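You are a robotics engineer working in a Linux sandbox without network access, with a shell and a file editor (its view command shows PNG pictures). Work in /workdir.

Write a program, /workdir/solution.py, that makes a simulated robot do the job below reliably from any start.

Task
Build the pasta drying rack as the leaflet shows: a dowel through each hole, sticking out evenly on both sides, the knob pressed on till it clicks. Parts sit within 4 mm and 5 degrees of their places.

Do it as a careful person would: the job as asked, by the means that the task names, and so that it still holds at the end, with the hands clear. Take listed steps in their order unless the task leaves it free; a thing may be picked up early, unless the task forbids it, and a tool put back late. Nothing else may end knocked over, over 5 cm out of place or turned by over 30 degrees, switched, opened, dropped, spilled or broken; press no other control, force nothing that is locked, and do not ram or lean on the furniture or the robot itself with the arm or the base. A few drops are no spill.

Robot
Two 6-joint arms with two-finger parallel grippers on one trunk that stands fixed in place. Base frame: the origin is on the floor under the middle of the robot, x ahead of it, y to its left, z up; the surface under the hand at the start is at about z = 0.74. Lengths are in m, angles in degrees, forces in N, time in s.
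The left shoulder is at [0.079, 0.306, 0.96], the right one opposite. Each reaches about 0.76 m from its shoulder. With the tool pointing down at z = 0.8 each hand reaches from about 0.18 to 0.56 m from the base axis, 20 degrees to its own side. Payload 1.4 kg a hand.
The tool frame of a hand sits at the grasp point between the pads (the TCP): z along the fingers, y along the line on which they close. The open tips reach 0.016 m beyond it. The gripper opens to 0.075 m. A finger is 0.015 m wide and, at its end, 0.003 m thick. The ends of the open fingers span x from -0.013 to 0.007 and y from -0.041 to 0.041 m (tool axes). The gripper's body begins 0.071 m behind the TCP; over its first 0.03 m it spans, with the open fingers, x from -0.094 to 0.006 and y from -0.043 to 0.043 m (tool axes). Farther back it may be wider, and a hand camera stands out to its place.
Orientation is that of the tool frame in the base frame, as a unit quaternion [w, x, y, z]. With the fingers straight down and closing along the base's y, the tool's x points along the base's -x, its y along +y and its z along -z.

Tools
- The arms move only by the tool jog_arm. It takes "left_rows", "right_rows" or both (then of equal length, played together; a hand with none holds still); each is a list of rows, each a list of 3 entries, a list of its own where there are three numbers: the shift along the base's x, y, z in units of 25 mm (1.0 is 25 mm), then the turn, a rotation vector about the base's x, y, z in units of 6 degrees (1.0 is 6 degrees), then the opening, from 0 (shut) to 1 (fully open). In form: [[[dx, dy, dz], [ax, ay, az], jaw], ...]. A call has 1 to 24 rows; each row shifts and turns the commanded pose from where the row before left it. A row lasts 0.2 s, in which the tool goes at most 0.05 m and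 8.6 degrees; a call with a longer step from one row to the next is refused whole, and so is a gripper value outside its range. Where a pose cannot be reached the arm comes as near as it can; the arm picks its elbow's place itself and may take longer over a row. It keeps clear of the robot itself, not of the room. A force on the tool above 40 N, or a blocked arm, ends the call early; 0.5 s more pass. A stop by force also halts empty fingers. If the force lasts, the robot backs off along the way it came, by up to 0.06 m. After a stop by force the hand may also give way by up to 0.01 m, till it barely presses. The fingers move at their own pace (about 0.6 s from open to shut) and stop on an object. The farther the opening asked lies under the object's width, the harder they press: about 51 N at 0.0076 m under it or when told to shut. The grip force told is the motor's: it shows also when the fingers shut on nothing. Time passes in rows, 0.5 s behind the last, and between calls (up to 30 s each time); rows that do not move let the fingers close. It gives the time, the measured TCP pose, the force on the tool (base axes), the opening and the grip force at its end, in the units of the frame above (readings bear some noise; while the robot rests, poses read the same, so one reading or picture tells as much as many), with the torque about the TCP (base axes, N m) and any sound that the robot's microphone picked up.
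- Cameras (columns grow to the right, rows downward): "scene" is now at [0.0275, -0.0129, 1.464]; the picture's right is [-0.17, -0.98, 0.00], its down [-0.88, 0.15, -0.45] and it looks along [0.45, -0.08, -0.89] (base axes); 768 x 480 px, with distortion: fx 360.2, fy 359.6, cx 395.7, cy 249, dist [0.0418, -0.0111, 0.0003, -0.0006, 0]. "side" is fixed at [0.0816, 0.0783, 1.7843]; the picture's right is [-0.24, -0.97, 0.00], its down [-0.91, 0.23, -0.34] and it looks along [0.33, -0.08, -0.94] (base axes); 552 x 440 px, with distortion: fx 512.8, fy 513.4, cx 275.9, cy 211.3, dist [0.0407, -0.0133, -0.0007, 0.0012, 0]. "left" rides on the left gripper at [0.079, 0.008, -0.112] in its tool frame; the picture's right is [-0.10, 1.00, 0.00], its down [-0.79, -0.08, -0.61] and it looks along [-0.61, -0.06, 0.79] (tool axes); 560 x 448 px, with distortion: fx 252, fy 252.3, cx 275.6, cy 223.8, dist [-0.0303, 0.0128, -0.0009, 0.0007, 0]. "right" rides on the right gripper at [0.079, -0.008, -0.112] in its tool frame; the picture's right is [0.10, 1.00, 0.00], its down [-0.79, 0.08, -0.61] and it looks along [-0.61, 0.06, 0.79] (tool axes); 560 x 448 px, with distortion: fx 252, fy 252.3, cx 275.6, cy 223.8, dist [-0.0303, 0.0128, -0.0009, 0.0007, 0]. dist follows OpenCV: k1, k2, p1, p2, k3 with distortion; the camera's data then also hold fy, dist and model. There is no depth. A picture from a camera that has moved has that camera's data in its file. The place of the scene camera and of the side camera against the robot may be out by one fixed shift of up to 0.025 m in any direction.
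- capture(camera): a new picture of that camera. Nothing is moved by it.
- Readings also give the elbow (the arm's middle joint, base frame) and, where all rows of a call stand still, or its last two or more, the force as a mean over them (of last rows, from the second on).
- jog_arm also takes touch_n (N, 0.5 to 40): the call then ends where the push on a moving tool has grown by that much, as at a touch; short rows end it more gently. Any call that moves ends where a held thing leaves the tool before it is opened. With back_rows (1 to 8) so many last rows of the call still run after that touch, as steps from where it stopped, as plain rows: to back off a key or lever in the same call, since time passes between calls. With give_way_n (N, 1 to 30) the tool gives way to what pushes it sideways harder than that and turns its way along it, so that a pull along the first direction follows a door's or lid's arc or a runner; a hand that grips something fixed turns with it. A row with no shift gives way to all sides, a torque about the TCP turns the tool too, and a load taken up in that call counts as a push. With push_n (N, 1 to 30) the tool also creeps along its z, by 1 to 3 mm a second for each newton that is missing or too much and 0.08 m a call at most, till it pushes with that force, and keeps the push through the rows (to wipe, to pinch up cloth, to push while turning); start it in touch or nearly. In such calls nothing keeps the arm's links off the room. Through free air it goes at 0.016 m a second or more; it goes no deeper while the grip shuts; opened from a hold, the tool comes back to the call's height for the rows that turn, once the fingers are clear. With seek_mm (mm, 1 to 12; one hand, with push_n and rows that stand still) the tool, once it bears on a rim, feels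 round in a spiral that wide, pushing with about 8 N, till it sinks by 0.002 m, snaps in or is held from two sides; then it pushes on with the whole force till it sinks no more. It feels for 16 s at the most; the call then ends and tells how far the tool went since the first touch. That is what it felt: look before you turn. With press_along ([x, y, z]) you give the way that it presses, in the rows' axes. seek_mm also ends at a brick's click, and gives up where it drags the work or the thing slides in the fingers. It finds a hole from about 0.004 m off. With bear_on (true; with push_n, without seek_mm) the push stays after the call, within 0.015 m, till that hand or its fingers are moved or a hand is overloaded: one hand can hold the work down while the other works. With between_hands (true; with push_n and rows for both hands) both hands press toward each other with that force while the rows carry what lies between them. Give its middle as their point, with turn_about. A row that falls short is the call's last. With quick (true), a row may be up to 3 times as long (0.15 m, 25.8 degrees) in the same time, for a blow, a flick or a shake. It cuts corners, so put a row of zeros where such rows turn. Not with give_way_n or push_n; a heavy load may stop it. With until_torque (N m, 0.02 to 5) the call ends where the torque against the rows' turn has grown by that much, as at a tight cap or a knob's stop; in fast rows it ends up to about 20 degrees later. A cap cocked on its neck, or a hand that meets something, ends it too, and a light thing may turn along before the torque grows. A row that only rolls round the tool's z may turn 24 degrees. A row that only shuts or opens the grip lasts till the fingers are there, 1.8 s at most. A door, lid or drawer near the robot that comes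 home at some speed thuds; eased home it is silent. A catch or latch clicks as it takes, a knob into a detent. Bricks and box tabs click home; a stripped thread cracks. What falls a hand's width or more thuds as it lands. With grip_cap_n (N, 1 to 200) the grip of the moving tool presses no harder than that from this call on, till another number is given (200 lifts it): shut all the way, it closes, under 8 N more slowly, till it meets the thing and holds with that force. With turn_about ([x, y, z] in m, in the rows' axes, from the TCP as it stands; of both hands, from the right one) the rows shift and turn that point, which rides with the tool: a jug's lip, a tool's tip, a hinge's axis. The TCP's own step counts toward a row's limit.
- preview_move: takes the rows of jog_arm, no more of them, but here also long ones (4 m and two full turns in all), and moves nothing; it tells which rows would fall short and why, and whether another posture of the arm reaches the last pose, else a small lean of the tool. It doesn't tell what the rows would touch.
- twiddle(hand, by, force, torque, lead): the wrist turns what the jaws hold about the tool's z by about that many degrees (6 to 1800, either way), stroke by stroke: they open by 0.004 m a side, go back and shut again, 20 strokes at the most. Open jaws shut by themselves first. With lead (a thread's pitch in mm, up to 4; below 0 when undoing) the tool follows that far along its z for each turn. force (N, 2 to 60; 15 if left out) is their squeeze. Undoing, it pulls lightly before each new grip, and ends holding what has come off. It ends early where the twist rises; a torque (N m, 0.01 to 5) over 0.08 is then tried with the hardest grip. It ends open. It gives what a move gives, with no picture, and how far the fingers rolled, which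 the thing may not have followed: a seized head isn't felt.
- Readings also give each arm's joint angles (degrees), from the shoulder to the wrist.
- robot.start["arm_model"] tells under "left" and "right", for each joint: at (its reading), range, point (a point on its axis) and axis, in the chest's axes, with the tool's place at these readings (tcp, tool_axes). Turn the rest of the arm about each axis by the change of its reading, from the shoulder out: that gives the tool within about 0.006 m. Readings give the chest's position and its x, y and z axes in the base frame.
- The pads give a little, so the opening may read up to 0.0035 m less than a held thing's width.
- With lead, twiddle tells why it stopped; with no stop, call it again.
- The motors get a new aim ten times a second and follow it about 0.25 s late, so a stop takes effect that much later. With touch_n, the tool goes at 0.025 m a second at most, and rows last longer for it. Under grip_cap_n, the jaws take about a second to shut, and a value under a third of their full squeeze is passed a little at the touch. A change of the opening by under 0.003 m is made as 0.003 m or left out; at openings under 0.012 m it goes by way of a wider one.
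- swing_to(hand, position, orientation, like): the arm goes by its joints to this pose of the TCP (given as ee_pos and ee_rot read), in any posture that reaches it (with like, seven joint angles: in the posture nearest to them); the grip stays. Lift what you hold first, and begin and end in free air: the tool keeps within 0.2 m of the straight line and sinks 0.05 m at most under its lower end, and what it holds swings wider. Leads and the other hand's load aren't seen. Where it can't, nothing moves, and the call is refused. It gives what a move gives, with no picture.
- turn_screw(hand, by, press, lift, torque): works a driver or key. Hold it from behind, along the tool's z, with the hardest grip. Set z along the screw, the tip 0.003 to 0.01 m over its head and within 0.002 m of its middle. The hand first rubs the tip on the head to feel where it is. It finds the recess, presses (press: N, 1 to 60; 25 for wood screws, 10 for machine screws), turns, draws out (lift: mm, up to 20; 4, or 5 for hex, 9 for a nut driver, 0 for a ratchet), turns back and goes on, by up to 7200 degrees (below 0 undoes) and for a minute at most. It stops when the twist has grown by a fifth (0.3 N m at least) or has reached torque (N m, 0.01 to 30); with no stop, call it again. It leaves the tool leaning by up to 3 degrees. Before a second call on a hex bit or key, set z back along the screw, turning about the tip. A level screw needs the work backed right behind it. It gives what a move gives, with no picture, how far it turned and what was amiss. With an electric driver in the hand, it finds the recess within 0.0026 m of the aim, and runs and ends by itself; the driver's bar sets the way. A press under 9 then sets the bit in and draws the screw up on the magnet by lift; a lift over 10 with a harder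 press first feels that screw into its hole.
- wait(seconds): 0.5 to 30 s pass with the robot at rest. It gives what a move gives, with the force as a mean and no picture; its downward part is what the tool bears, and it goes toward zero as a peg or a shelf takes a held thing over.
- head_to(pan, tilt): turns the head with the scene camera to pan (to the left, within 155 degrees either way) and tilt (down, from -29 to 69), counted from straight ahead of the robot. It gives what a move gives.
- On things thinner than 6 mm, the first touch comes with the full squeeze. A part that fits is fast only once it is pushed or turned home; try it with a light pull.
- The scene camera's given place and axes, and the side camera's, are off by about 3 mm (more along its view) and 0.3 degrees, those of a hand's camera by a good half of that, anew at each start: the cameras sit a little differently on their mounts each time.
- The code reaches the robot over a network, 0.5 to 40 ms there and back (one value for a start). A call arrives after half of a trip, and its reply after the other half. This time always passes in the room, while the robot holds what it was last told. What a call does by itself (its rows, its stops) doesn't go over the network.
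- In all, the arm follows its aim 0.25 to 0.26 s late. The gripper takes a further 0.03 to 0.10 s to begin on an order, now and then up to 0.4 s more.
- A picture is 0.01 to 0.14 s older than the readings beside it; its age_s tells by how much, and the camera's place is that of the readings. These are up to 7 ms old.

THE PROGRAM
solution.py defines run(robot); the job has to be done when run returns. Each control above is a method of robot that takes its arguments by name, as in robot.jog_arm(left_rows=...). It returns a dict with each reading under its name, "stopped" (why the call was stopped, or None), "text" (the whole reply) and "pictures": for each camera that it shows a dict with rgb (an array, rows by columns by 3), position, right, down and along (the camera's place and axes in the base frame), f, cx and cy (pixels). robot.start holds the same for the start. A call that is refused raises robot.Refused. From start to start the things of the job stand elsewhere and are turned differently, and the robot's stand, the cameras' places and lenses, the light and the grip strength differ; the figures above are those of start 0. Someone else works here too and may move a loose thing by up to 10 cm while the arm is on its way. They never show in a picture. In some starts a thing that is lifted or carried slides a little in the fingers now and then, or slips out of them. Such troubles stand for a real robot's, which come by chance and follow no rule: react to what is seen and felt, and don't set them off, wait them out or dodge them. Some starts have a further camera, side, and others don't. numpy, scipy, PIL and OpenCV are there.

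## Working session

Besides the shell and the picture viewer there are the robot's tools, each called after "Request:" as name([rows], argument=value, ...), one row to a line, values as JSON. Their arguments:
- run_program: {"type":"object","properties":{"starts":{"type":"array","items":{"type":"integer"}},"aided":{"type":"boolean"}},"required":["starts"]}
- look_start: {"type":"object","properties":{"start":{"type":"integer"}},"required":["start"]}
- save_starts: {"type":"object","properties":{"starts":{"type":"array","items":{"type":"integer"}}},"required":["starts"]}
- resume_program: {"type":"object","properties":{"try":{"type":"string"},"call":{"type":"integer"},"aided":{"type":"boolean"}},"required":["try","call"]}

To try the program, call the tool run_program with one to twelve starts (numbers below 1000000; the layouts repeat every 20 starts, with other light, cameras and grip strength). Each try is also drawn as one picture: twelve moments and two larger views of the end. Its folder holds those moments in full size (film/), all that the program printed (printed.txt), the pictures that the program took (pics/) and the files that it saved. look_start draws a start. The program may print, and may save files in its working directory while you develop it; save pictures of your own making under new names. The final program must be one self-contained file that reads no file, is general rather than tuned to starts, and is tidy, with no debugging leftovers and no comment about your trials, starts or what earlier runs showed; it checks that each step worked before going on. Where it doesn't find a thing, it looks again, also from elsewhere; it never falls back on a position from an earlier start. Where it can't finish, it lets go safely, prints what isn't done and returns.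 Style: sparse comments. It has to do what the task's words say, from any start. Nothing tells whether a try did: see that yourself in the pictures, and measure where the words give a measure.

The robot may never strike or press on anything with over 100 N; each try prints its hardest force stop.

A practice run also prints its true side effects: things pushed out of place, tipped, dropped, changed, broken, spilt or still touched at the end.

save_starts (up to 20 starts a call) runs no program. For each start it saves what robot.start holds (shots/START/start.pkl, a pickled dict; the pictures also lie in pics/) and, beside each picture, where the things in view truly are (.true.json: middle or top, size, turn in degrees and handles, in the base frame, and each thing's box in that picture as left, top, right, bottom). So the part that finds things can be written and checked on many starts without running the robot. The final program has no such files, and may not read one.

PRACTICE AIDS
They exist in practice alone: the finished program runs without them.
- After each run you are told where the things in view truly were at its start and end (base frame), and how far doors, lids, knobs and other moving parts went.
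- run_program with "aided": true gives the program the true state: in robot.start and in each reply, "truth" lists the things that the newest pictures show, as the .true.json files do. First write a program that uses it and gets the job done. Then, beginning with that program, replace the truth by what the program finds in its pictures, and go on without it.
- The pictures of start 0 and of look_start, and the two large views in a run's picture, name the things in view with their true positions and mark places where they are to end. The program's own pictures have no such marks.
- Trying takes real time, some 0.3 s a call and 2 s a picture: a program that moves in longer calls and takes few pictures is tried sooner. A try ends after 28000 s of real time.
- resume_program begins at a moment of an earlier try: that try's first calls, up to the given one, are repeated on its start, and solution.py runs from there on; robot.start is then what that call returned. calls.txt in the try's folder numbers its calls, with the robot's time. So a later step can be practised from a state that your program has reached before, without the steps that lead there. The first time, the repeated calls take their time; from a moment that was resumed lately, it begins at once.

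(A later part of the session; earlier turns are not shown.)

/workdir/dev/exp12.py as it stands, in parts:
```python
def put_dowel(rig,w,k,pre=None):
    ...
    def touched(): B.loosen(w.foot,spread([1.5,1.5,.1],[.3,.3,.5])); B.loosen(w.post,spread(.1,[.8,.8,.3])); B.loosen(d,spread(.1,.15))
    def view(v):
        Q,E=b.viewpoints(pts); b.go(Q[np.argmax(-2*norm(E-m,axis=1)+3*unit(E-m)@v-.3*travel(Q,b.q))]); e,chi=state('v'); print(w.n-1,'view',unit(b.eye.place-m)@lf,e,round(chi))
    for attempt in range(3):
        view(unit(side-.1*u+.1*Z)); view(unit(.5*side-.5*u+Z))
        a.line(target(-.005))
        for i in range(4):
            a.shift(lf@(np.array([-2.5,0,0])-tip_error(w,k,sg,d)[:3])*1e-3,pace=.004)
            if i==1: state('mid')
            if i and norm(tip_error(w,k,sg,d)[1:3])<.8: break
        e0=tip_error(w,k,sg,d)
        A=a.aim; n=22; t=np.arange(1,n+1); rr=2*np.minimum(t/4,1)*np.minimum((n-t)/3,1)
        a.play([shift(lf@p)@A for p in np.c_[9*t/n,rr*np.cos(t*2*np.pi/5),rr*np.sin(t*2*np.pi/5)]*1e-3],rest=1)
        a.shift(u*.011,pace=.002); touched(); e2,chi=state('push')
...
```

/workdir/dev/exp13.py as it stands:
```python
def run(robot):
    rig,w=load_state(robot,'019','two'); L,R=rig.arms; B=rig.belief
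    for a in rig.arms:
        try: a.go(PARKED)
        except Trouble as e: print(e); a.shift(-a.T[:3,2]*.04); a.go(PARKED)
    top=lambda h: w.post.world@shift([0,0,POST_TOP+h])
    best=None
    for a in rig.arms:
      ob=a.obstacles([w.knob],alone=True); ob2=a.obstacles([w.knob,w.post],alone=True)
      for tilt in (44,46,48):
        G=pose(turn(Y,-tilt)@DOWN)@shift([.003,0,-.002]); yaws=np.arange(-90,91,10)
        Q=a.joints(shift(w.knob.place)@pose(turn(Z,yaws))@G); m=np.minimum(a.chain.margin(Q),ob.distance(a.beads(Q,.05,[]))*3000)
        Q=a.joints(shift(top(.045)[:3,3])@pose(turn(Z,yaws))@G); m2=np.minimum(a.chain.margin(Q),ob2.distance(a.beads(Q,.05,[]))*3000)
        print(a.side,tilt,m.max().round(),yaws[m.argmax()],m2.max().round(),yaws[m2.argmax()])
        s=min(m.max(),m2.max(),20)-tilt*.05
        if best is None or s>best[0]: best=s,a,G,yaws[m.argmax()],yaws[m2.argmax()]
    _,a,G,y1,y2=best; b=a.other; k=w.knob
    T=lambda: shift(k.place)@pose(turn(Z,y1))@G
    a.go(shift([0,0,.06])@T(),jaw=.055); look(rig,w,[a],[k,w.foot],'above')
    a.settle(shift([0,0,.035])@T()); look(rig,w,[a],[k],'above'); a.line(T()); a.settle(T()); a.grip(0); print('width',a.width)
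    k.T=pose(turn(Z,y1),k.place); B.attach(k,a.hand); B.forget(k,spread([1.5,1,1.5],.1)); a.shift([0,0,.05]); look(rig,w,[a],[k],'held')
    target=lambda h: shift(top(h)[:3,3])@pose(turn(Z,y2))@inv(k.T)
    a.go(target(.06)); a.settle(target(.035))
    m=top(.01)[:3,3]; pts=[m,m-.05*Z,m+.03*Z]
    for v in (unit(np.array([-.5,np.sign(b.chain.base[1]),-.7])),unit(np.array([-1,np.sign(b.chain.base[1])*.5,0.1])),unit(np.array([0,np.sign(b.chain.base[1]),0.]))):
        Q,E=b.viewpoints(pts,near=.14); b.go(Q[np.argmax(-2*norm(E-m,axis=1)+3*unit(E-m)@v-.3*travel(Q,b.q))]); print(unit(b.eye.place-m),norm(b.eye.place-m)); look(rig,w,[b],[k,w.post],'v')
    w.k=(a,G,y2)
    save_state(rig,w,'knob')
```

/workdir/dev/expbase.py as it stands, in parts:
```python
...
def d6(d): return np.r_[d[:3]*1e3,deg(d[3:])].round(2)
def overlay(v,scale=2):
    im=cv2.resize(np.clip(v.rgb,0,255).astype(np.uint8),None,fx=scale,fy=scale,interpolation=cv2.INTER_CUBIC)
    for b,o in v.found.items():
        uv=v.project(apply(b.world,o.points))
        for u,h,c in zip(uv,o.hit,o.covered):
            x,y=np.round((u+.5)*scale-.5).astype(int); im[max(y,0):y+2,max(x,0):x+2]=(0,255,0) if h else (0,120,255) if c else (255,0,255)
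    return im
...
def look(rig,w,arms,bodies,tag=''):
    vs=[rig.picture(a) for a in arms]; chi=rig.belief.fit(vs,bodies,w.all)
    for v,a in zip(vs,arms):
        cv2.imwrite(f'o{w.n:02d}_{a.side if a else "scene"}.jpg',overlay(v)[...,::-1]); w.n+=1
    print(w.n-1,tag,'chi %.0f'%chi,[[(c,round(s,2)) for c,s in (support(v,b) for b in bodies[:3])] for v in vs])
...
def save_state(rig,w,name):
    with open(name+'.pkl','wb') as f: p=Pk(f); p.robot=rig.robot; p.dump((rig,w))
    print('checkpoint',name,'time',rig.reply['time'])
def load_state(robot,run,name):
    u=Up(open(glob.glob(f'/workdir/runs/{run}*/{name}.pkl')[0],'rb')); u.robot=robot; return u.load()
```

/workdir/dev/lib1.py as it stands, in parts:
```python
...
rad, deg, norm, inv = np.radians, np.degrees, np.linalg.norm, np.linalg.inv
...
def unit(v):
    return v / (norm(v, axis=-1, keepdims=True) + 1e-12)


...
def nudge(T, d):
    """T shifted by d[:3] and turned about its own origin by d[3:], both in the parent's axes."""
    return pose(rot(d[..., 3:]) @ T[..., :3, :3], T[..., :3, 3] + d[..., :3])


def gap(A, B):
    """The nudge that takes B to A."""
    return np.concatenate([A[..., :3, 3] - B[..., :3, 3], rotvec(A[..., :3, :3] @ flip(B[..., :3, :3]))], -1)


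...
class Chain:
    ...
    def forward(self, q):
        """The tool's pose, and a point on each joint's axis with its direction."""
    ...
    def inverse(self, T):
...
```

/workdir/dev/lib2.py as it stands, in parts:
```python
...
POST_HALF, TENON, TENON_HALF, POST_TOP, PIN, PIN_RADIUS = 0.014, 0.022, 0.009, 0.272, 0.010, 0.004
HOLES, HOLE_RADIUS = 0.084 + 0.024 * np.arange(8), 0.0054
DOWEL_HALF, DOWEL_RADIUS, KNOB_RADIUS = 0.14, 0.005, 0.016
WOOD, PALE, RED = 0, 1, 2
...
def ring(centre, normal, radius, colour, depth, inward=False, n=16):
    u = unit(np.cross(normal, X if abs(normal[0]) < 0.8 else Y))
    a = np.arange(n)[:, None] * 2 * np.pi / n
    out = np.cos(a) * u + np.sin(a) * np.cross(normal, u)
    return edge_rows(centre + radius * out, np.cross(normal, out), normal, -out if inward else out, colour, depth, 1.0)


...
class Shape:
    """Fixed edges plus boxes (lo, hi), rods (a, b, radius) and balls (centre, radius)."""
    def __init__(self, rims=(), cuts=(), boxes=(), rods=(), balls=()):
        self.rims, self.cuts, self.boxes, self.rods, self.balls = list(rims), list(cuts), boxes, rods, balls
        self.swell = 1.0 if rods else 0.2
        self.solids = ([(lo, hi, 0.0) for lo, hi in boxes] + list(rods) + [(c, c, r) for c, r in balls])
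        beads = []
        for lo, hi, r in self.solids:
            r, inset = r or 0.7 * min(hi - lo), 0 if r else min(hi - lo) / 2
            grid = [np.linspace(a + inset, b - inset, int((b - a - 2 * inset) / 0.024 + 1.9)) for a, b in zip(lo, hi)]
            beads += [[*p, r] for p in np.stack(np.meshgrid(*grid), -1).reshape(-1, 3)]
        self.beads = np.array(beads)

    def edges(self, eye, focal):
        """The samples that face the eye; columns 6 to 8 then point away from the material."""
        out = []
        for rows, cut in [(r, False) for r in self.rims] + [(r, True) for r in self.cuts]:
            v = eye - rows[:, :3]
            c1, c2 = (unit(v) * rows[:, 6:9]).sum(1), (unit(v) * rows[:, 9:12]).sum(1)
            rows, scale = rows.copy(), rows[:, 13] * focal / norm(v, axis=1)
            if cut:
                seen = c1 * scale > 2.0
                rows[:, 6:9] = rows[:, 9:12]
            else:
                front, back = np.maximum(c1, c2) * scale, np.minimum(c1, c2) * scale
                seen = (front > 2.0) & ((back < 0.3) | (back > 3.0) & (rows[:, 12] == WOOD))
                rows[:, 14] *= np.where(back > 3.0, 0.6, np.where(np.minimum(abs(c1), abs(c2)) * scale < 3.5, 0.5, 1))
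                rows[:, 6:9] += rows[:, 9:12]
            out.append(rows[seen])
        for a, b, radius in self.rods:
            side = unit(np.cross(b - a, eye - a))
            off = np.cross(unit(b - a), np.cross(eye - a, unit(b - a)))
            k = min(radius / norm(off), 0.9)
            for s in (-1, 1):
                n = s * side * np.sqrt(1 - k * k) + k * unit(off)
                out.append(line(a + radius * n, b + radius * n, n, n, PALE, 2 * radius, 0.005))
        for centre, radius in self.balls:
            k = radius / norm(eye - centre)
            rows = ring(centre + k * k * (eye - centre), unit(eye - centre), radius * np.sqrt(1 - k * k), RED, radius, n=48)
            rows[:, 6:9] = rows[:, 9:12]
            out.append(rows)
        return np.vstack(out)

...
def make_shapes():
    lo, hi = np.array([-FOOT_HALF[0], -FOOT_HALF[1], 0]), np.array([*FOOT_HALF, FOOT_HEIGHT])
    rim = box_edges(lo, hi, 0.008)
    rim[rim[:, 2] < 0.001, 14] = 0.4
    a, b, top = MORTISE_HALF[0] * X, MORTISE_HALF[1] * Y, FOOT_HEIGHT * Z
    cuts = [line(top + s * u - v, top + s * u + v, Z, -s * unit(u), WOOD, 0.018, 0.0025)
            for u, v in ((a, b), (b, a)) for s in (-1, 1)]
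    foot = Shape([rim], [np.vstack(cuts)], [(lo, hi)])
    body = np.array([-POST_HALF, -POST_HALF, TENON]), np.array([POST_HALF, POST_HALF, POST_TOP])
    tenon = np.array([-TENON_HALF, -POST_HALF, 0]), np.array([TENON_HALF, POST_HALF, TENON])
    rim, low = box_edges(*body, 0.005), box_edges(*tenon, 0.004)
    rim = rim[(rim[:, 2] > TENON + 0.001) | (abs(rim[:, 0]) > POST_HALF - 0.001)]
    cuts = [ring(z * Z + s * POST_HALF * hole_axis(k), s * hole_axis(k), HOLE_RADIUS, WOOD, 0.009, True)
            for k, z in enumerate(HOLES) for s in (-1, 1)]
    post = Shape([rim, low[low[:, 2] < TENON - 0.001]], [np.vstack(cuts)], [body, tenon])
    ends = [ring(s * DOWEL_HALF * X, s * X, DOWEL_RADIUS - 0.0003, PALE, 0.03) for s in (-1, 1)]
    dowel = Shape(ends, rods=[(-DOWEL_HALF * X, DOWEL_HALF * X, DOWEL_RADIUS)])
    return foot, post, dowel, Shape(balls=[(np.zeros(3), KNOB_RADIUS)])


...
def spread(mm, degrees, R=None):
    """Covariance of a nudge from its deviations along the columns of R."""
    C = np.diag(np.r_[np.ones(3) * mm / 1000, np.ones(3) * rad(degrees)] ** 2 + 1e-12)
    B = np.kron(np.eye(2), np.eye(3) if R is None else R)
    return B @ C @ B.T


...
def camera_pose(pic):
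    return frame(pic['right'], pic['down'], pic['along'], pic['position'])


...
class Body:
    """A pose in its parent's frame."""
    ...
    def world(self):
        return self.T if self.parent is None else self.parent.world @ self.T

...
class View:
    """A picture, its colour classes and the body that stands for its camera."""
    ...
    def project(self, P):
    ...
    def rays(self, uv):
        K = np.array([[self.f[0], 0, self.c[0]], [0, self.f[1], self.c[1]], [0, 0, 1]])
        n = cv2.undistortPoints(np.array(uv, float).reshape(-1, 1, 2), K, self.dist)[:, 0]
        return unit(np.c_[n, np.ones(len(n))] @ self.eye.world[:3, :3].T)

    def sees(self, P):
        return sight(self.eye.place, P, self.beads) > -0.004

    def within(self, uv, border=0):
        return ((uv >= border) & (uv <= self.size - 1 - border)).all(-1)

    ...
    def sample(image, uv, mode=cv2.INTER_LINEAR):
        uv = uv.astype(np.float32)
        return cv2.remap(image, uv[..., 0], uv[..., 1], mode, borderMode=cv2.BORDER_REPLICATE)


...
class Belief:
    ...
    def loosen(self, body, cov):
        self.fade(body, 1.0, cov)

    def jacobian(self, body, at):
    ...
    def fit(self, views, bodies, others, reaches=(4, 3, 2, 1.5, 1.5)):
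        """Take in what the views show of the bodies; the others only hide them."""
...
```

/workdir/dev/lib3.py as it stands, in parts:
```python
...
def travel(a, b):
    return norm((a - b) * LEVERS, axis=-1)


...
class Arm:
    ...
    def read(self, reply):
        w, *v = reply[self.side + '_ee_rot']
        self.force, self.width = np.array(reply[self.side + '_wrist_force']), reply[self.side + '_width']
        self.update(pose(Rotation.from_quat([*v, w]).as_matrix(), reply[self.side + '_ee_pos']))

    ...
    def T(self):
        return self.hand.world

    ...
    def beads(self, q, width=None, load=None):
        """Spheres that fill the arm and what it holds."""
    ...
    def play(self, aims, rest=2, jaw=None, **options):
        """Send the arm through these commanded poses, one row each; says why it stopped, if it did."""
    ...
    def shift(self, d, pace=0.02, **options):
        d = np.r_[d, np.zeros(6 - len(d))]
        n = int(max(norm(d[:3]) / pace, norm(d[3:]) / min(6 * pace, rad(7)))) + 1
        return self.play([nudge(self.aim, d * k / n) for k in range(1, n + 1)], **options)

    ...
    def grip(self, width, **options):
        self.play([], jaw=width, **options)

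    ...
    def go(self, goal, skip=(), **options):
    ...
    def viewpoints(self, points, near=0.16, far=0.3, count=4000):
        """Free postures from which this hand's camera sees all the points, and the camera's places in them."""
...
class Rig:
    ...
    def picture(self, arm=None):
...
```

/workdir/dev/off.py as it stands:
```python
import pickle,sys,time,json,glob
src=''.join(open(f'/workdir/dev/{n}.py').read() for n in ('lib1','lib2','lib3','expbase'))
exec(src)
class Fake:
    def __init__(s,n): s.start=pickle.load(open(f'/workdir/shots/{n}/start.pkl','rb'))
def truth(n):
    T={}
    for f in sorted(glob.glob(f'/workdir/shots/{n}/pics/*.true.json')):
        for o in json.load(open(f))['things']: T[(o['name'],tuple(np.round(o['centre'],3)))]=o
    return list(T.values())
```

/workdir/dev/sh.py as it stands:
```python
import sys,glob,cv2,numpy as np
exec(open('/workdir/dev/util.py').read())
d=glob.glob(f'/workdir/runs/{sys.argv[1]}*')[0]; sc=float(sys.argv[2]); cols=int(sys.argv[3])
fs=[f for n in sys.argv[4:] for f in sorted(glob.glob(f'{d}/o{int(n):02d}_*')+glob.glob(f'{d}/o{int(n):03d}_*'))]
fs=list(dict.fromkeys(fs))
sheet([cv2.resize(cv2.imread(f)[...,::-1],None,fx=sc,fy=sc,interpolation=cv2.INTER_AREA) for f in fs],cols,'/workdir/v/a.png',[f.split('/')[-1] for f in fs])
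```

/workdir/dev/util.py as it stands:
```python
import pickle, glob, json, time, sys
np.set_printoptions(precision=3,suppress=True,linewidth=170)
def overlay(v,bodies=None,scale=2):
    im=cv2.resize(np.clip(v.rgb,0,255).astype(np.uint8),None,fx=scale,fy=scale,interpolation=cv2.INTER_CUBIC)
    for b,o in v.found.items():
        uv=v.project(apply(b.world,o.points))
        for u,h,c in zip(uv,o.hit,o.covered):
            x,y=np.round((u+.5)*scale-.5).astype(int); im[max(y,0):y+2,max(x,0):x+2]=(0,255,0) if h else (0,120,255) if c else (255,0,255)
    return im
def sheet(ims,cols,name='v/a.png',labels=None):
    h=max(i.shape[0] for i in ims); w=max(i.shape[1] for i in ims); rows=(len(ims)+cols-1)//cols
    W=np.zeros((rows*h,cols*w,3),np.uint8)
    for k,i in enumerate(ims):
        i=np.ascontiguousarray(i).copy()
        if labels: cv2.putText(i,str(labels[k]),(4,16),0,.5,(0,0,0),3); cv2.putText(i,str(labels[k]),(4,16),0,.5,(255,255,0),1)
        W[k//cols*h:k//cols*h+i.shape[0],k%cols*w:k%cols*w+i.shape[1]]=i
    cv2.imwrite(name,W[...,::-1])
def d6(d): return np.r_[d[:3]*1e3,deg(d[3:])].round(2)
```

View /workdir/v/a.png

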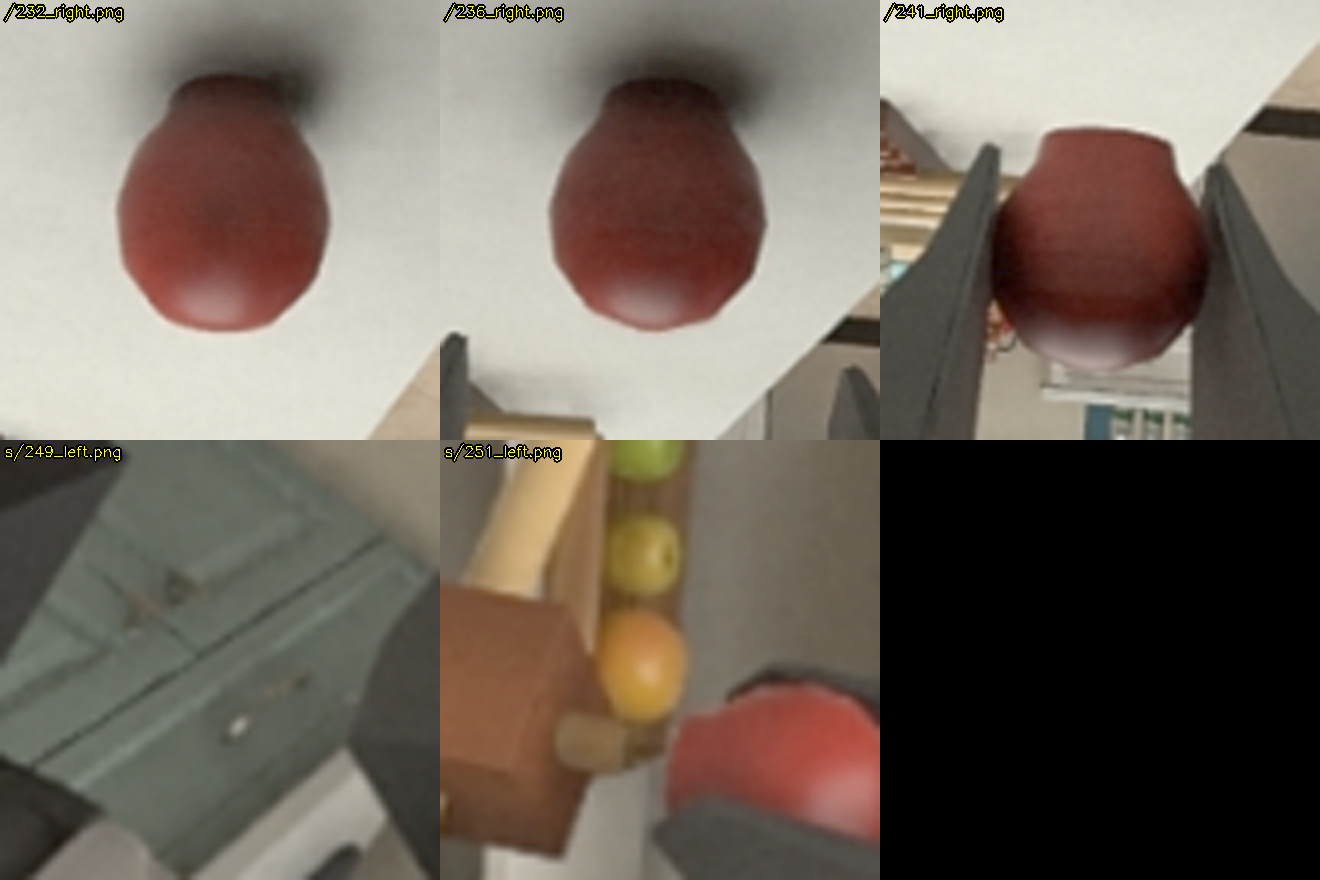

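```bash
cd /workdir; cat > dev/an12.py <<'E'
exec(open('/workdir/dev/off.py').read())
from scipy.optimize import least_squares
V=[]
for n in (232,236):
    f=f'/workdir/runs/021_start9/pics/{n}_right'; pic=json.load(open(f+'.json')); pic['rgb']=cv2.imread(f+'.png')[...,::-1]
    v=View(pic,Body(camera_pose(pic)),None); rgb=pic['rgb'].astype(np.float32)
    c=np.array([278,117 if n==232 else 157.]); pts=[]
    for a in np.arange(0,360,4):
        d=np.array([np.cos(rad(a)),np.sin(rad(a))]); s=np.arange(15,45,.1); p=View.sample(rgb,(c+s[:,None]*d)[None],cv2.INTER_CUBIC)[0]
        g=(p[:,0]-p[:,1]) if abs(a-270)<35 else -p[:,1]; g=np.convolve(g,np.ones(5),'same'); k=np.argmin((g[10:]-g[:-10])[5:-5])+10; pts.append(c+s[k]*d)
    V.append((v,v.rays(pts)))
zs=np.linspace(0,.032,129)
def rz(v,rays,c):
    e=v.eye.place-c; out=[]
    t=(zs[None]-e[2])/rays[:,2:3]; P=e[None,None,:2]+t[...,None]*rays[:,None,:2]; return norm(P,axis=2)
Zp=np.array([0,4,8,12,16,20,24,27,30,32])*1e-3
def res(x):
    r=np.interp(zs,Zp,x[6:]*1e-3)
    return np.r_[np.concatenate([(rz(v,rays,np.array([.361,-.004,.74])+x[3*i:3*i+3]*1e-3)-r).min(1)*1e3 for i,(v,rays) in enumerate(V)]),(max(x[6:])-16)*10,(x[:3]-x[3:6])*.5,x[-1]*.3]
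s=least_squares(res,np.r_[np.zeros(6),10,10,12,15,16,16,15,12,7,1.],loss='soft_l1',f_scale=.3); print(s.x, np.median(abs(s.fun)))
im=cv2.imread('/workdir/runs/021_start9/pics/241_right.png').astype(float)
for y in range(179,246,3):
    r=(im[y,240:320,2]>1.45*im[y,240:320,1]); print(y,r.sum(),end=' | ')
E
python3 dev/an12.py
```

```text
[ 6.71 -4.71 -1.    6.69 -5.35 -1.79  6.9  -6.41 11.85 13.9  15.21 14.65 13.86 11.55  8.95  4.26] 0.15134594531670575
179 0 | 182 0 | 185 26 | 188 32 | 191 33 | 194 37 | 197 42 | 200 46 | 203 50 | 206 54 | 209 56 | 212 55 | 215 56 | 218 56 | 221 55 | 224 55 | 227 53 | 230 52 | 233 48 | 236 12 | 239 7 | 242 0 | 245 0 | 
```

```bash
cd /workdir; python3 - <<'E'
s=open('dev/lib2.py').read()
s=s.replace("""            rows[:, 6:9] = rows[:, 9:12]
            out.append(rows)
        return np.vstack(out)""","""            rows[:, 6:9] = rows[:, 9:12]
            out.append(rows[rows[:, 2] > centre[2] - 0.75 * radius])
        return np.vstack(out)""")
s=s.replace("""    return foot, post, dowel, Shape(balls=[(np.zeros(3), KNOB_RADIUS)])""","""    collar = ring(-KNOB_RADIUS * Z, -Z, COLLAR_RADIUS, RED, 0.02, n=28)
    return foot, post, dowel, Shape([collar], balls=[(np.zeros(3), KNOB_RADIUS)])""")
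s=s.replace("DOWEL_HALF, DOWEL_RADIUS, KNOB_RADIUS = 0.14, 0.005, 0.016","DOWEL_HALF, DOWEL_RADIUS, KNOB_RADIUS, COLLAR_RADIUS = 0.14, 0.005, 0.016, 0.0092")
s=s.replace("self.swell = 1.0 if rods else 0.2","self.swell = 1.0 if rods else 0.5 if balls else 0.2")
open('dev/lib2.py','w').write(s)
s=open('dev/exp13.py').read()
i=s.index("    for v in (unit(")
s=s[:i]+'''    def view(v):
        Q,E=b.viewpoints(pts,near=.14)
        for i in np.argsort(2*norm(E-m,axis=1)-3*unit(E-m)@v+.3*travel(Q,b.q))[:8]:
            try: b.go(Q[i]); break
            except Trouble as e: print(e)
        print(unit(b.eye.place-m),norm(b.eye.place-m)); look(rig,w,[b,a],[k,w.post],'v'); print(d6(gap(k.world,top(.016))))
    view(unit(np.array([-1,.5,0.]))); view(unit(np.array([0,1,0.])))
    for i in range(4):
        a.shift(top(.029)[:3,3]-k.place,pace=.004); look(rig,w,[b,a],[k,w.post],'servo'); print(d6(gap(k.world,top(.016))))
    w.k=(a,G,y2)
    save_state(rig,w,'knob')
'''
open('dev/exp13.py','w').write(s)
E
cat dev/lib1.py dev/lib2.py dev/lib3.py dev/expbase.py dev/exp13.py > solution.py
```

```text
(no output)
```

Request:
resume_program(try="019_start9", call=189, aided=true)

```text
start 9: the program ran to its end; ended at 297 s after 33 calls; force stops 0; side effects: rack knob is still touched; picture: runs/022_start9/film.png
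truly, at the start (base frame, m): rack foot middle [0.558, -0.061, 0.755], turned -127.0 degrees; rack post middle [0.493, 0.107, 0.754], turned -95.0 degrees; long dowel middle [0.498, 0.319, 0.757], turned 6.0 degrees; long dowel middle [0.502, 0.279, 0.757], turned 6.0 degrees; long dowel middle [0.483, -0.214, 0.757], turned -5.0 degrees; long dowel middle [0.48, -0.254, 0.757], turned -5.0 degrees; long dowel middle [0.506, 0.239, 0.757], turned 6.0 degrees; long dowel middle [0.511, 0.201, 0.757], turned 6.0 degrees; long dowel middle [0.476, -0.294, 0.757], turned -5.0 degrees; long dowel middle [0.472, -0.332, 0.757], turned -5.0 degrees; red knob middle [0.361, -0.004, 0.756], turned -156.0 degrees; gingerbread man middle [0.395, 0.568, 0.778], turned -90.0 degrees; short peppermint stick middle [0.42, 0.512, 0.769], turned -90.0 degrees; fir tree cookie middle [0.445, 0.568, 0.779], turned -90.0 degrees; short peppermint stick middle [0.47, 0.512, 0.769], turned -90.0 degrees; dowel rest middle [0.478, -0.273, 0.748], turned -95.0 degrees
truly, at the end (base frame, m): rack foot middle [0.555, -0.059, 0.755], turned -128.0 degrees; rack post middle [0.555, -0.058, 0.889], turned -128.0 degrees; long dowel middle [0.498, 0.319, 0.757], turned 6.0 degrees; long dowel middle [0.502, 0.28, 0.757], turned 6.0 degrees; long dowel middle [0.528, -0.093, 0.879], turned 53.0 degrees; long dowel middle [0.48, -0.255, 0.757], turned -5.0 degrees; long dowel middle [0.506, 0.24, 0.757], turned 6.0 degrees; long dowel middle [0.5, -0.015, 0.998], turned -38.0 degrees; long dowel middle [0.476, -0.295, 0.757], turned -5.0 degrees; long dowel middle [0.473, -0.334, 0.757], turned -4.0 degrees; red knob middle [0.557, -0.058, 1.05], turned 144.0 degrees; gingerbread man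 middle [0.395, 0.568, 0.778], turned -90.0 degrees; short peppermint stick middle [0.42, 0.512, 0.769], turned -90.0 degrees; fir tree cookie middle [0.445, 0.568, 0.779], turned -90.0 degrees; short peppermint stick middle [0.47, 0.512, 0.769], turned -90.0 degrees; cookie rack middle [0.445, 0.55, 0.747], turned -90.0 degrees
left 44 15.0 40 -19.0 -90
left 46 15.0 40 -19.0 -90
left 48 15.0 30 -19.0 -90
right 44 15.0 90 7.0 30
right 46 15.0 90 14.0 30
right 48 15.0 90 19.0 30
55 above chi 4 [[(32, 0.6), (15, 0.57)]]
56 above chi 2 [[(21, 0.41)]]
width 0.03
57 held chi 1 [[(16, 0.45)]]
[-0.66  0.75  0.05] 0.6304335844320369
59 v chi 9 [[(0, 0.0), (0, 0.0)], [(12, 0.33), (103, 0.92)]]
[  -1.19    2.49   16.19   -0.28    0.   -112.43]
[-0.66  0.75  0.05] 0.6303903027084686
61 v chi 0 [[(0, 0.0), (0, 0.0)], [(10, 0.28), (100, 0.9)]]
[  -1.36    2.41   16.24   -0.29    0.01 -112.36]
63 servo chi 5 [[(0, 0.0), (0, 0.0)], [(12, 0.34), (106, 0.94)]]
[  -2.01    1.15   14.73   -0.34    0.06 -112.46]
65 servo chi 0 [[(0, 0.0), (0, 0.0)], [(12, 0.34), (110, 0.94)]]
[  -0.3    -1.17   12.98   -0.31   -0.   -112.67]
67 servo chi 1 [[(0, 0.0), (0, 0.0)], [(10, 0.28), (108, 0.96)]]
[   0.78   -0.91   15.21    0.06   -0.24 -112.49]
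69 servo chi 9 [[(0, 0.0), (0, 0.0)], [(12, 0.34), (106, 0.94)]]
[   0.65   -0.81   13.8    -0.04   -0.3  -112.41]
checkpoint knob time 297.2
```

```bash
cd /workdir; tail -1 runs/022_start9/calls.txt; cat > dev/exp14.py <<'E'
def run(robot):
    rig,w=load_state(robot,'022','knob'); B=rig.belief; a,G,y2=w.k; b=a.other; k=w.knob
    top=lambda h: w.post.world@shift([0,0,POST_TOP+h])
    m=top(.0)[:3,3]; pts=[m,m-.05*Z]
    err=lambda: ((k.place-top(.016)[:3,3])*1e3).round(1)
    def view(v):
        Q,E=b.viewpoints(pts,near=.14); print(len(Q))
        for i in np.argsort(2*norm(E-m,axis=1)-3*unit(E-m)@v+.3*travel(Q,b.q))[:8]:
            try: b.go(Q[i]); break
            except Trouble as e: print(e)
        print(unit(b.eye.place-m),norm(b.eye.place-m)); look(rig,w,[b,a],[k,w.post],'v'); print(err())
    view(unit(np.array([-.4,1,-0.1])))
    for i in range(4):
        a.shift(top(.028)[:3,3]-k.place,pace=.004); look(rig,w,[b,a],[k,w.post],'servo'); print(err())
        if norm(err()[:2])<.7: break
    T0=a.told.copy()
    for i in range(16):
        s=a.shift([0,0,-.004 if i<5 else -.01],pace=.002 if i<5 else .003); B.loosen(k,spread(.3,.5)); B.loosen(w.post,spread(.1,[.5,.5,.1]))
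        vs=[rig.picture(b),rig.picture(a)]; B.fit(vs,[k,w.post],w.all); cv2.imwrite(f'o{w.n:02d}_.jpg',overlay(vs[0])[...,::-1]); w.n+=1
        print(w.n-1,err(),'told',d6(gap(a.told,T0)),'over',d6(gap(a.aim,a.told)),a.force,'lean %.1f'%deg(np.arccos(w.post.world[2,2])))
        if s or 'click' in rig.reply['text']: break
    a.play([a.told]); a.grip(.055); a.shift(-a.T[:3,2]*.05)
E
cat dev/lib1.py dev/lib2.py dev/lib3.py dev/expbase.py dev/exp14.py > solution.py
```

```text
222 297.3 s capture
```

Request:
resume_program(try="022_start9", call=222, aided=true)

```text
start 9: the program crashed; ended at 339 s after 64 calls; force stops 0; side effects: rack knob is still touched; picture: runs/023_start9/film.png
truly, at the start (base frame, m): rack foot middle [0.558, -0.061, 0.755], turned -127.0 degrees; rack post middle [0.493, 0.107, 0.754], turned -95.0 degrees; long dowel middle [0.498, 0.319, 0.757], turned 6.0 degrees; long dowel middle [0.502, 0.279, 0.757], turned 6.0 degrees; long dowel middle [0.483, -0.214, 0.757], turned -5.0 degrees; long dowel middle [0.48, -0.254, 0.757], turned -5.0 degrees; long dowel middle [0.506, 0.239, 0.757], turned 6.0 degrees; long dowel middle [0.511, 0.201, 0.757], turned 6.0 degrees; long dowel middle [0.476, -0.294, 0.757], turned -5.0 degrees; long dowel middle [0.472, -0.332, 0.757], turned -5.0 degrees; red knob middle [0.361, -0.004, 0.756], turned -156.0 degrees; gingerbread man middle [0.395, 0.568, 0.778], turned -90.0 degrees; short peppermint stick middle [0.42, 0.512, 0.769], turned -90.0 degrees; fir tree cookie middle [0.445, 0.568, 0.779], turned -90.0 degrees; short peppermint stick middle [0.47, 0.512, 0.769], turned -90.0 degrees; dowel rest middle [0.478, -0.273, 0.748], turned -95.0 degrees
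truly, at the end (base frame, m): rack foot middle [0.557, -0.057, 0.764], turned -128.0 degrees; rack post middle [0.579, -0.042, 0.897], turned -127.0 degrees; long dowel middle [0.498, 0.319, 0.757], turned 6.0 degrees; long dowel middle [0.502, 0.28, 0.757], turned 6.0 degrees; long dowel middle [0.552, -0.078, 0.895], turned 54.0 degrees; long dowel middle [0.48, -0.255, 0.757], turned -5.0 degrees; long dowel middle [0.506, 0.24, 0.757], turned 6.0 degrees; long dowel middle [0.543, 0.014, 1.008], turned -40.0 degrees; long dowel middle [0.476, -0.295, 0.757], turned -5.0 degrees; long dowel middle [0.473, -0.334, 0.757], turned -4.0 degrees; red knob middle [0.603, -0.026, 1.042], turned 144.0 degrees; leaflet middle [0.776, 0.031, 0.873], turned -90.0 degrees; dowel rest middle [0.504, 0.26, 0.748], turned -84.0 degrees; dowel rest middle [0.478, -0.275, 0.748], turned -94.0 degrees
None ['heard: snap'] ['heard']
86 [0.4 0.4 1. ] told [ 13.29   5.42 -16.67   2.21  -5.16   0.06] over [-11.86  -6.41 -21.36  -2.19   4.76   0.08] [ 2.   0.6 10.8] lean 3.0
87 [0.4 0.2 1. ] told [ 16.87   7.11 -17.98   3.01  -6.78   0.02] over [-15.44  -8.1  -30.06  -3.     6.38   0.12] [-2.4 -1.1 12.6] lean 3.7
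88 [0.2 0.6 1. ] told [ 21.94   9.86 -19.28   3.98  -8.75   0.09] over [-20.51 -10.85 -38.76  -3.96   8.35   0.04] [-4.  -0.7 15.1] lean 4.9
89 [0.2 0.4 1. ] told [ 28.2   12.61 -20.12   4.97 -10.78   0.11] over [-26.77 -13.6  -47.92  -4.96  10.37   0.02] [-5.1 -2.6 17.2] lean 6.3
90 [0.8 0.6 0.7] told [ 32.68  16.07 -22.23   5.74 -12.44   0.27] over [-31.25 -17.06 -55.81  -5.73  12.03  -0.14] [-4.9 -3.  18.6] lean 7.4
91 [ 0.5  0.6 -2.9] told [ 36.31  18.54 -26.72   6.62 -14.03   0.51] over [-34.88 -19.53 -61.32  -6.61  13.62  -0.38] [-4.6 -2.  19.3] lean 8.2
92 [ 0.5  0.4 -5.7] told [ 39.6   21.01 -30.3    7.38 -15.46   0.66] over [-38.17 -22.   -67.74  -7.37  15.06  -0.54] [-3.9 -1.7 20.7] lean 9.0
93 [ 0.7  0.7 -5.7] told [ 44.66  24.31 -31.49   8.43 -17.27   0.86] over [-43.23 -25.3  -76.54  -8.42  16.86  -0.74] [-4.6 -1.3 21.2] lean 10.0
94 [ 0.5  0.7 -5.4] told [ 48.33  27.18 -32.38   9.46 -19.05   1.09] over [-46.9  -28.17 -85.66  -9.45  18.64  -0.97] [-3.9 -0.6 23.9] lean 10.9
95 [ 1.1  1.1 -5.2] told [ 51.36  29.82 -33.35  10.4  -20.77   1.27] over [-49.93 -30.81 -94.69 -10.4   20.36  -1.16] [-5.4 -0.7 24.1] lean 11.6
Traceback (most recent call last):
  File "solution.py", line 923, in run
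    a.play([a.told]); a.grip(.055); a.shift(-a.T[:3,2]*.05)
    ~~~~~~^^^^^^^^^^
  File "solution.py", line 694, in play
    reply = self.rig.call('jog_arm', **{self.side + '_rows': rows[k:k + 24]}, **options)
  File "solution.py", line 861, in _logged
    r=_call(self,name,**kw); odd=[l for l in r['text'].split('\n') if not l.startswith(STD)]
  File "solution.py", line 806, in call
    self.reply = getattr(self.robot, name)(**arguments)
                 ~~~~~~~~~~~~~~~~~~~~~~~~~^^^^^^^^^^^^^
Refused: row 1 steps farther than a row can; nothing moved
```

```bash
cd /workdir; head -22 runs/023_start9/printed.txt; python3 dev/sh.py 023 0.45 4 70 80 83 85 86 88 92 95
```

```text
278
[-0.41  0.91 -0.03] 0.23130072514814073
71 v chi 4 [[(13, 0.59), (82, 0.99)], [(13, 0.37), (107, 0.94)]]
[ 1.1 -0.5 13.5]
73 servo chi 10 [[(12, 0.57), (80, 0.96)], [(14, 0.38), (113, 0.94)]]
[ 1.2 -0.3 10.5]
75 servo chi 3 [[(12, 0.57), (82, 0.99)], [(12, 0.34), (108, 0.91)]]
[ 0.8 -0.2 10.9]
77 servo chi 1 [[(12, 0.55), (83, 1.0)], [(10, 0.28), (106, 0.92)]]
[ 0.3  1.3 11.8]
79 servo chi 9 [[(11, 0.5), (82, 0.99)], [(8, 0.23), (106, 0.94)]]
[ 0.2  1.1 13.1]
80 [-0.6 -0.2  7.2] told [-2.15 -0.52 -6.04 -0.27  0.55  0.04] over [ 3.59 -0.47  4.    0.3  -0.95  0.11] [5.1 2.5 2.9] lean 0.4
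81 [-0.6  0.2  6.1] told [-1.82 -0.58 -7.93 -0.2   0.44  0.05] over [ 3.26 -0.41  1.89  0.23 -0.84  0.1 ] [2.2 0.4 1.9] lean 0.3
82 [-0.5  0.2  2.6] told [  0.78   0.15 -11.34   0.05  -0.1   -0.03] over [ 0.65 -1.14  1.3  -0.03 -0.3   0.18] [7.1 2.6 3.5] lean 0.4
83 [-0.2  0.1  2.5] told [  2.08   0.87 -12.01   0.36  -0.77  -0.02] over [-0.65 -1.86 -2.03 -0.34  0.37  0.17] [6.4 1.9 5.2] lean 0.6
84 [-0.4 -0.1  2.4] told [  3.39   1.62 -12.23   0.6   -1.31   0.02] over [-1.96 -2.61 -5.8  -0.57  0.91  0.13] [4.9 2.  6. ] lean 1.0
85 [-0.6 -0.4  1.9] told [  7.99   3.7  -14.27   1.55  -3.28  -0.01] over [ -6.56  -4.69 -13.77  -1.53   2.88   0.15] [2.5 2.2 9.2] lean 2.1
   !! None ['heard: snap'] ['heard']
86 [0.4 0.4 1. ] told [ 13.29   5.42 -16.67   2.21  -5.16   0.06] over [-11.86  -6.41 -21.36  -2.19   4.76   0.08] [ 2.   0.6 10.8] lean 3.0
87 [0.4 0.2 1. ] told [ 16.87   7.11 -17.98   3.01  -6.78   0.02] over [-15.44  -8.1  -30.06  -3.     6.38   0.12] [-2.4 -1.1 12.6] lean 3.7
88 [0.2 0.6 1. ] told [ 21.94   9.86 -19.28   3.98  -8.75   0.09] over [-20.51 -10.85 -38.76  -3.96   8.35   0.04] [-4.  -0.7 15.1] lean 4.9
```

View /workdir/v/a.png

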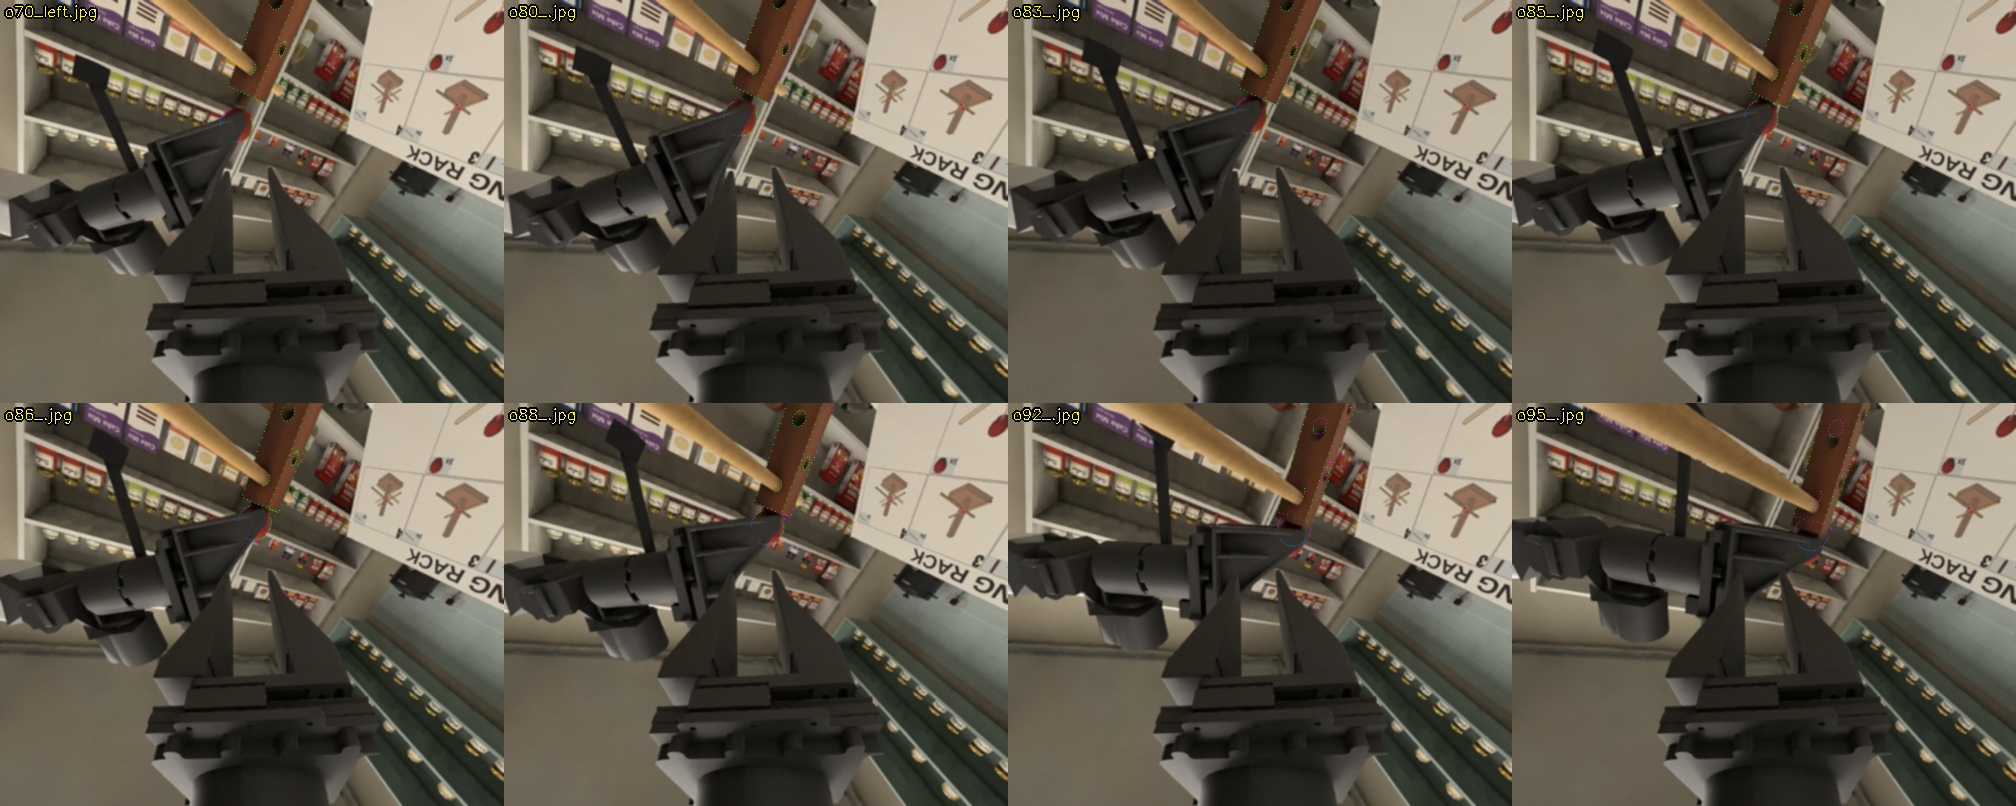

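```bash
cd /workdir
cat > dev/an13.py <<'E'
exec(open('/workdir/dev/off.py').read())
import re
rig,w=load_state(Fake(9),'022','knob'); a=w.k[0]; T0=a.told
for l in open('/workdir/runs/023_start9/printed.txt'):
    m=re.findall(r'\[([^\]]*)\]',l)
    if ' told ' not in l: continue
    told,over,F=[np.array(x.split(),float) for x in m[1:4]]
    u=lambda d: np.r_[d[:3]/1e3,rad(d[3:])]
    T=nudge(T0,u(told)); A=nudge(T,u(over)); q=a.chain.inverse(T); dq=a.chain.inverse(A)-q
    tau=a.chain.jacobian(q).T[:,:3]@-F
    print(deg(dq),tau,tau/dq)
print(rig.reply.keys())
E
python3 dev/an13.py
```

```text
[-0.22  0.   -0.36 -0.61 -0.15 -0.32] [-0.03  1.09  1.95  1.54  0.01  0.03] [    7.85 17521.39  -307.54  -144.98    -3.      -6.03]
[-0.19 -0.06  0.15 -0.93 -0.11 -0.31] [ 0.32  0.84  1.06  0.7  -0.1   0.04] [ -96.52 -821.88  410.74  -43.09   50.1    -7.7 ]
[-0.15 -0.18  0.13 -0.19 -0.13 -0.34] [ 0.39  1.31  2.52  1.99 -0.12  0.08] [-149.22 -414.67 1143.92 -614.33   51.34  -13.29]
[-0.16  0.04  0.11  0.34 -0.14 -0.34] [ 0.57  2.29  3.07  2.05 -0.17  0.09] [-203.23 2955.67 1600.15  342.04   69.6   -15.68]
[-0.18  0.08  0.57  0.43 -0.14 -0.3 ] [ 0.17  2.82  3.21  1.92 -0.04  0.06] [ -54.91 1910.68  324.83  253.77   18.62  -10.5 ]
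[-0.16  0.65  0.17  2.45 -0.12 -0.33] [-0.51  4.74  4.25  2.04  0.17  0.  ] [ 179.04  414.47 1414.61   47.74  -77.95   -0.22]
[-0.12  0.87  0.32  4.06 -0.17 -0.11] [ 0.18  5.74  4.81  2.14 -0.03  0.06] [-82.24 377.39 871.98  30.16  10.92 -29.24]
[-0.12  1.32  0.42  5.32 -0.17 -0.17] [-0.02  7.09  4.87  1.66  0.04  0.02] [  9.88 307.09 666.95  17.86 -12.36  -8.43]
[-0.14  1.61  0.47  7.17 -0.1  -0.15] [-0.62  8.63  5.81  1.98  0.22 -0.02] [ 263.    307.4   710.29   15.81 -123.85    6.07]
[-0.1   1.64  0.91  8.96 -0.02 -0.16] [ 0.09 10.03  6.51  2.19  0.02  0.04] [-54.18 350.98 410.47  14.04 -51.27 -14.16]
[-0.21  1.66  1.32 10.34 -0.   -0.12] [ 0.35 10.9   7.2   2.58 -0.05  0.07] [-92.9  375.39 311.72  14.29 973.01 -32.  ]
[-0.21  1.9   0.86 12.38  0.27 -0.08] [-0.11 11.32  7.69  2.94  0.09  0.04] [ 29.96 341.4  512.27  13.62  18.9  -29.56]
[-0.25  2.08  0.8  13.89  0.4  -0.08] [-0.09 12.14  8.49  3.44  0.09  0.05] [ 21.48 335.01 605.97  14.18  12.38 -40.33]
[-0.25  2.05  1.21 15.59  0.67 -0.13] [-0.5  12.57  8.72  3.61  0.21  0.03] [112.68 351.97 411.83  13.27  17.75 -11.16]
[-0.27  2.31  1.24 17.35  0.94 -0.17] [-0.7  14.2  10.19  4.43  0.27  0.03] [146.6  352.93 469.15  14.61  16.59  -8.93]
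[-0.33  2.64  1.18 19.05  1.11 -0.22] [-1.06 14.48 10.1   4.42  0.37 -0.  ] [185.6  314.48 490.81  13.31  19.28   0.16]
dict_keys(['stopped', 'text', 'time', 'left_ee_pos', 'left_ee_rot', 'left_wrist_force', 'left_mean force', 'left_torque', 'left_width', 'left_finger_force', 'left_joint angles', 'left_elbow', 'right_ee_pos', 'right_ee_rot', 'right_wrist_force', 'right_mean force', 'right_torque', 'right_width', 'right_finger_force', 'right_joint angles', 'right_elbow', "right joints allow a turn about the tool's z of", 'chest position', 'chest axes', 'head pan, tilt', 'truth', 'pictures'])
```

```bash
cd /workdir; cat > dev/an14.py <<'E'
exec(open('/workdir/dev/off.py').read()); exec(open('/workdir/dev/util.py').read())
ims=[]
for n in (0,2,7,9,11,12,16,18):
    r=Fake(n); rig=Rig(r); pic=r.start['pictures']['scene']
    v=View(pic,Body(camera_pose(pic)),np.vstack([a.beads(a.q,load=[]) for a in rig.arms]))
    for z in (0.757,1.005):
        x,y=np.meshgrid(np.arange(.9,.1,-.004),np.arange(.7,-.7,-.004),indexing='ij'); P=np.stack([x,y,x*0+z],-1)
        uv=v.project(P); im=v.sample(v.rgb,uv); ok=v.within(uv)&v.sees(P.reshape(-1,3)).reshape(x.shape)
        im[~ok]*=[.4,.4,1]; ims.append(np.clip(im,0,255).astype(np.uint8))
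sheet(ims,4)
E
python3 dev/an14.py
```

```text
(no output)
```

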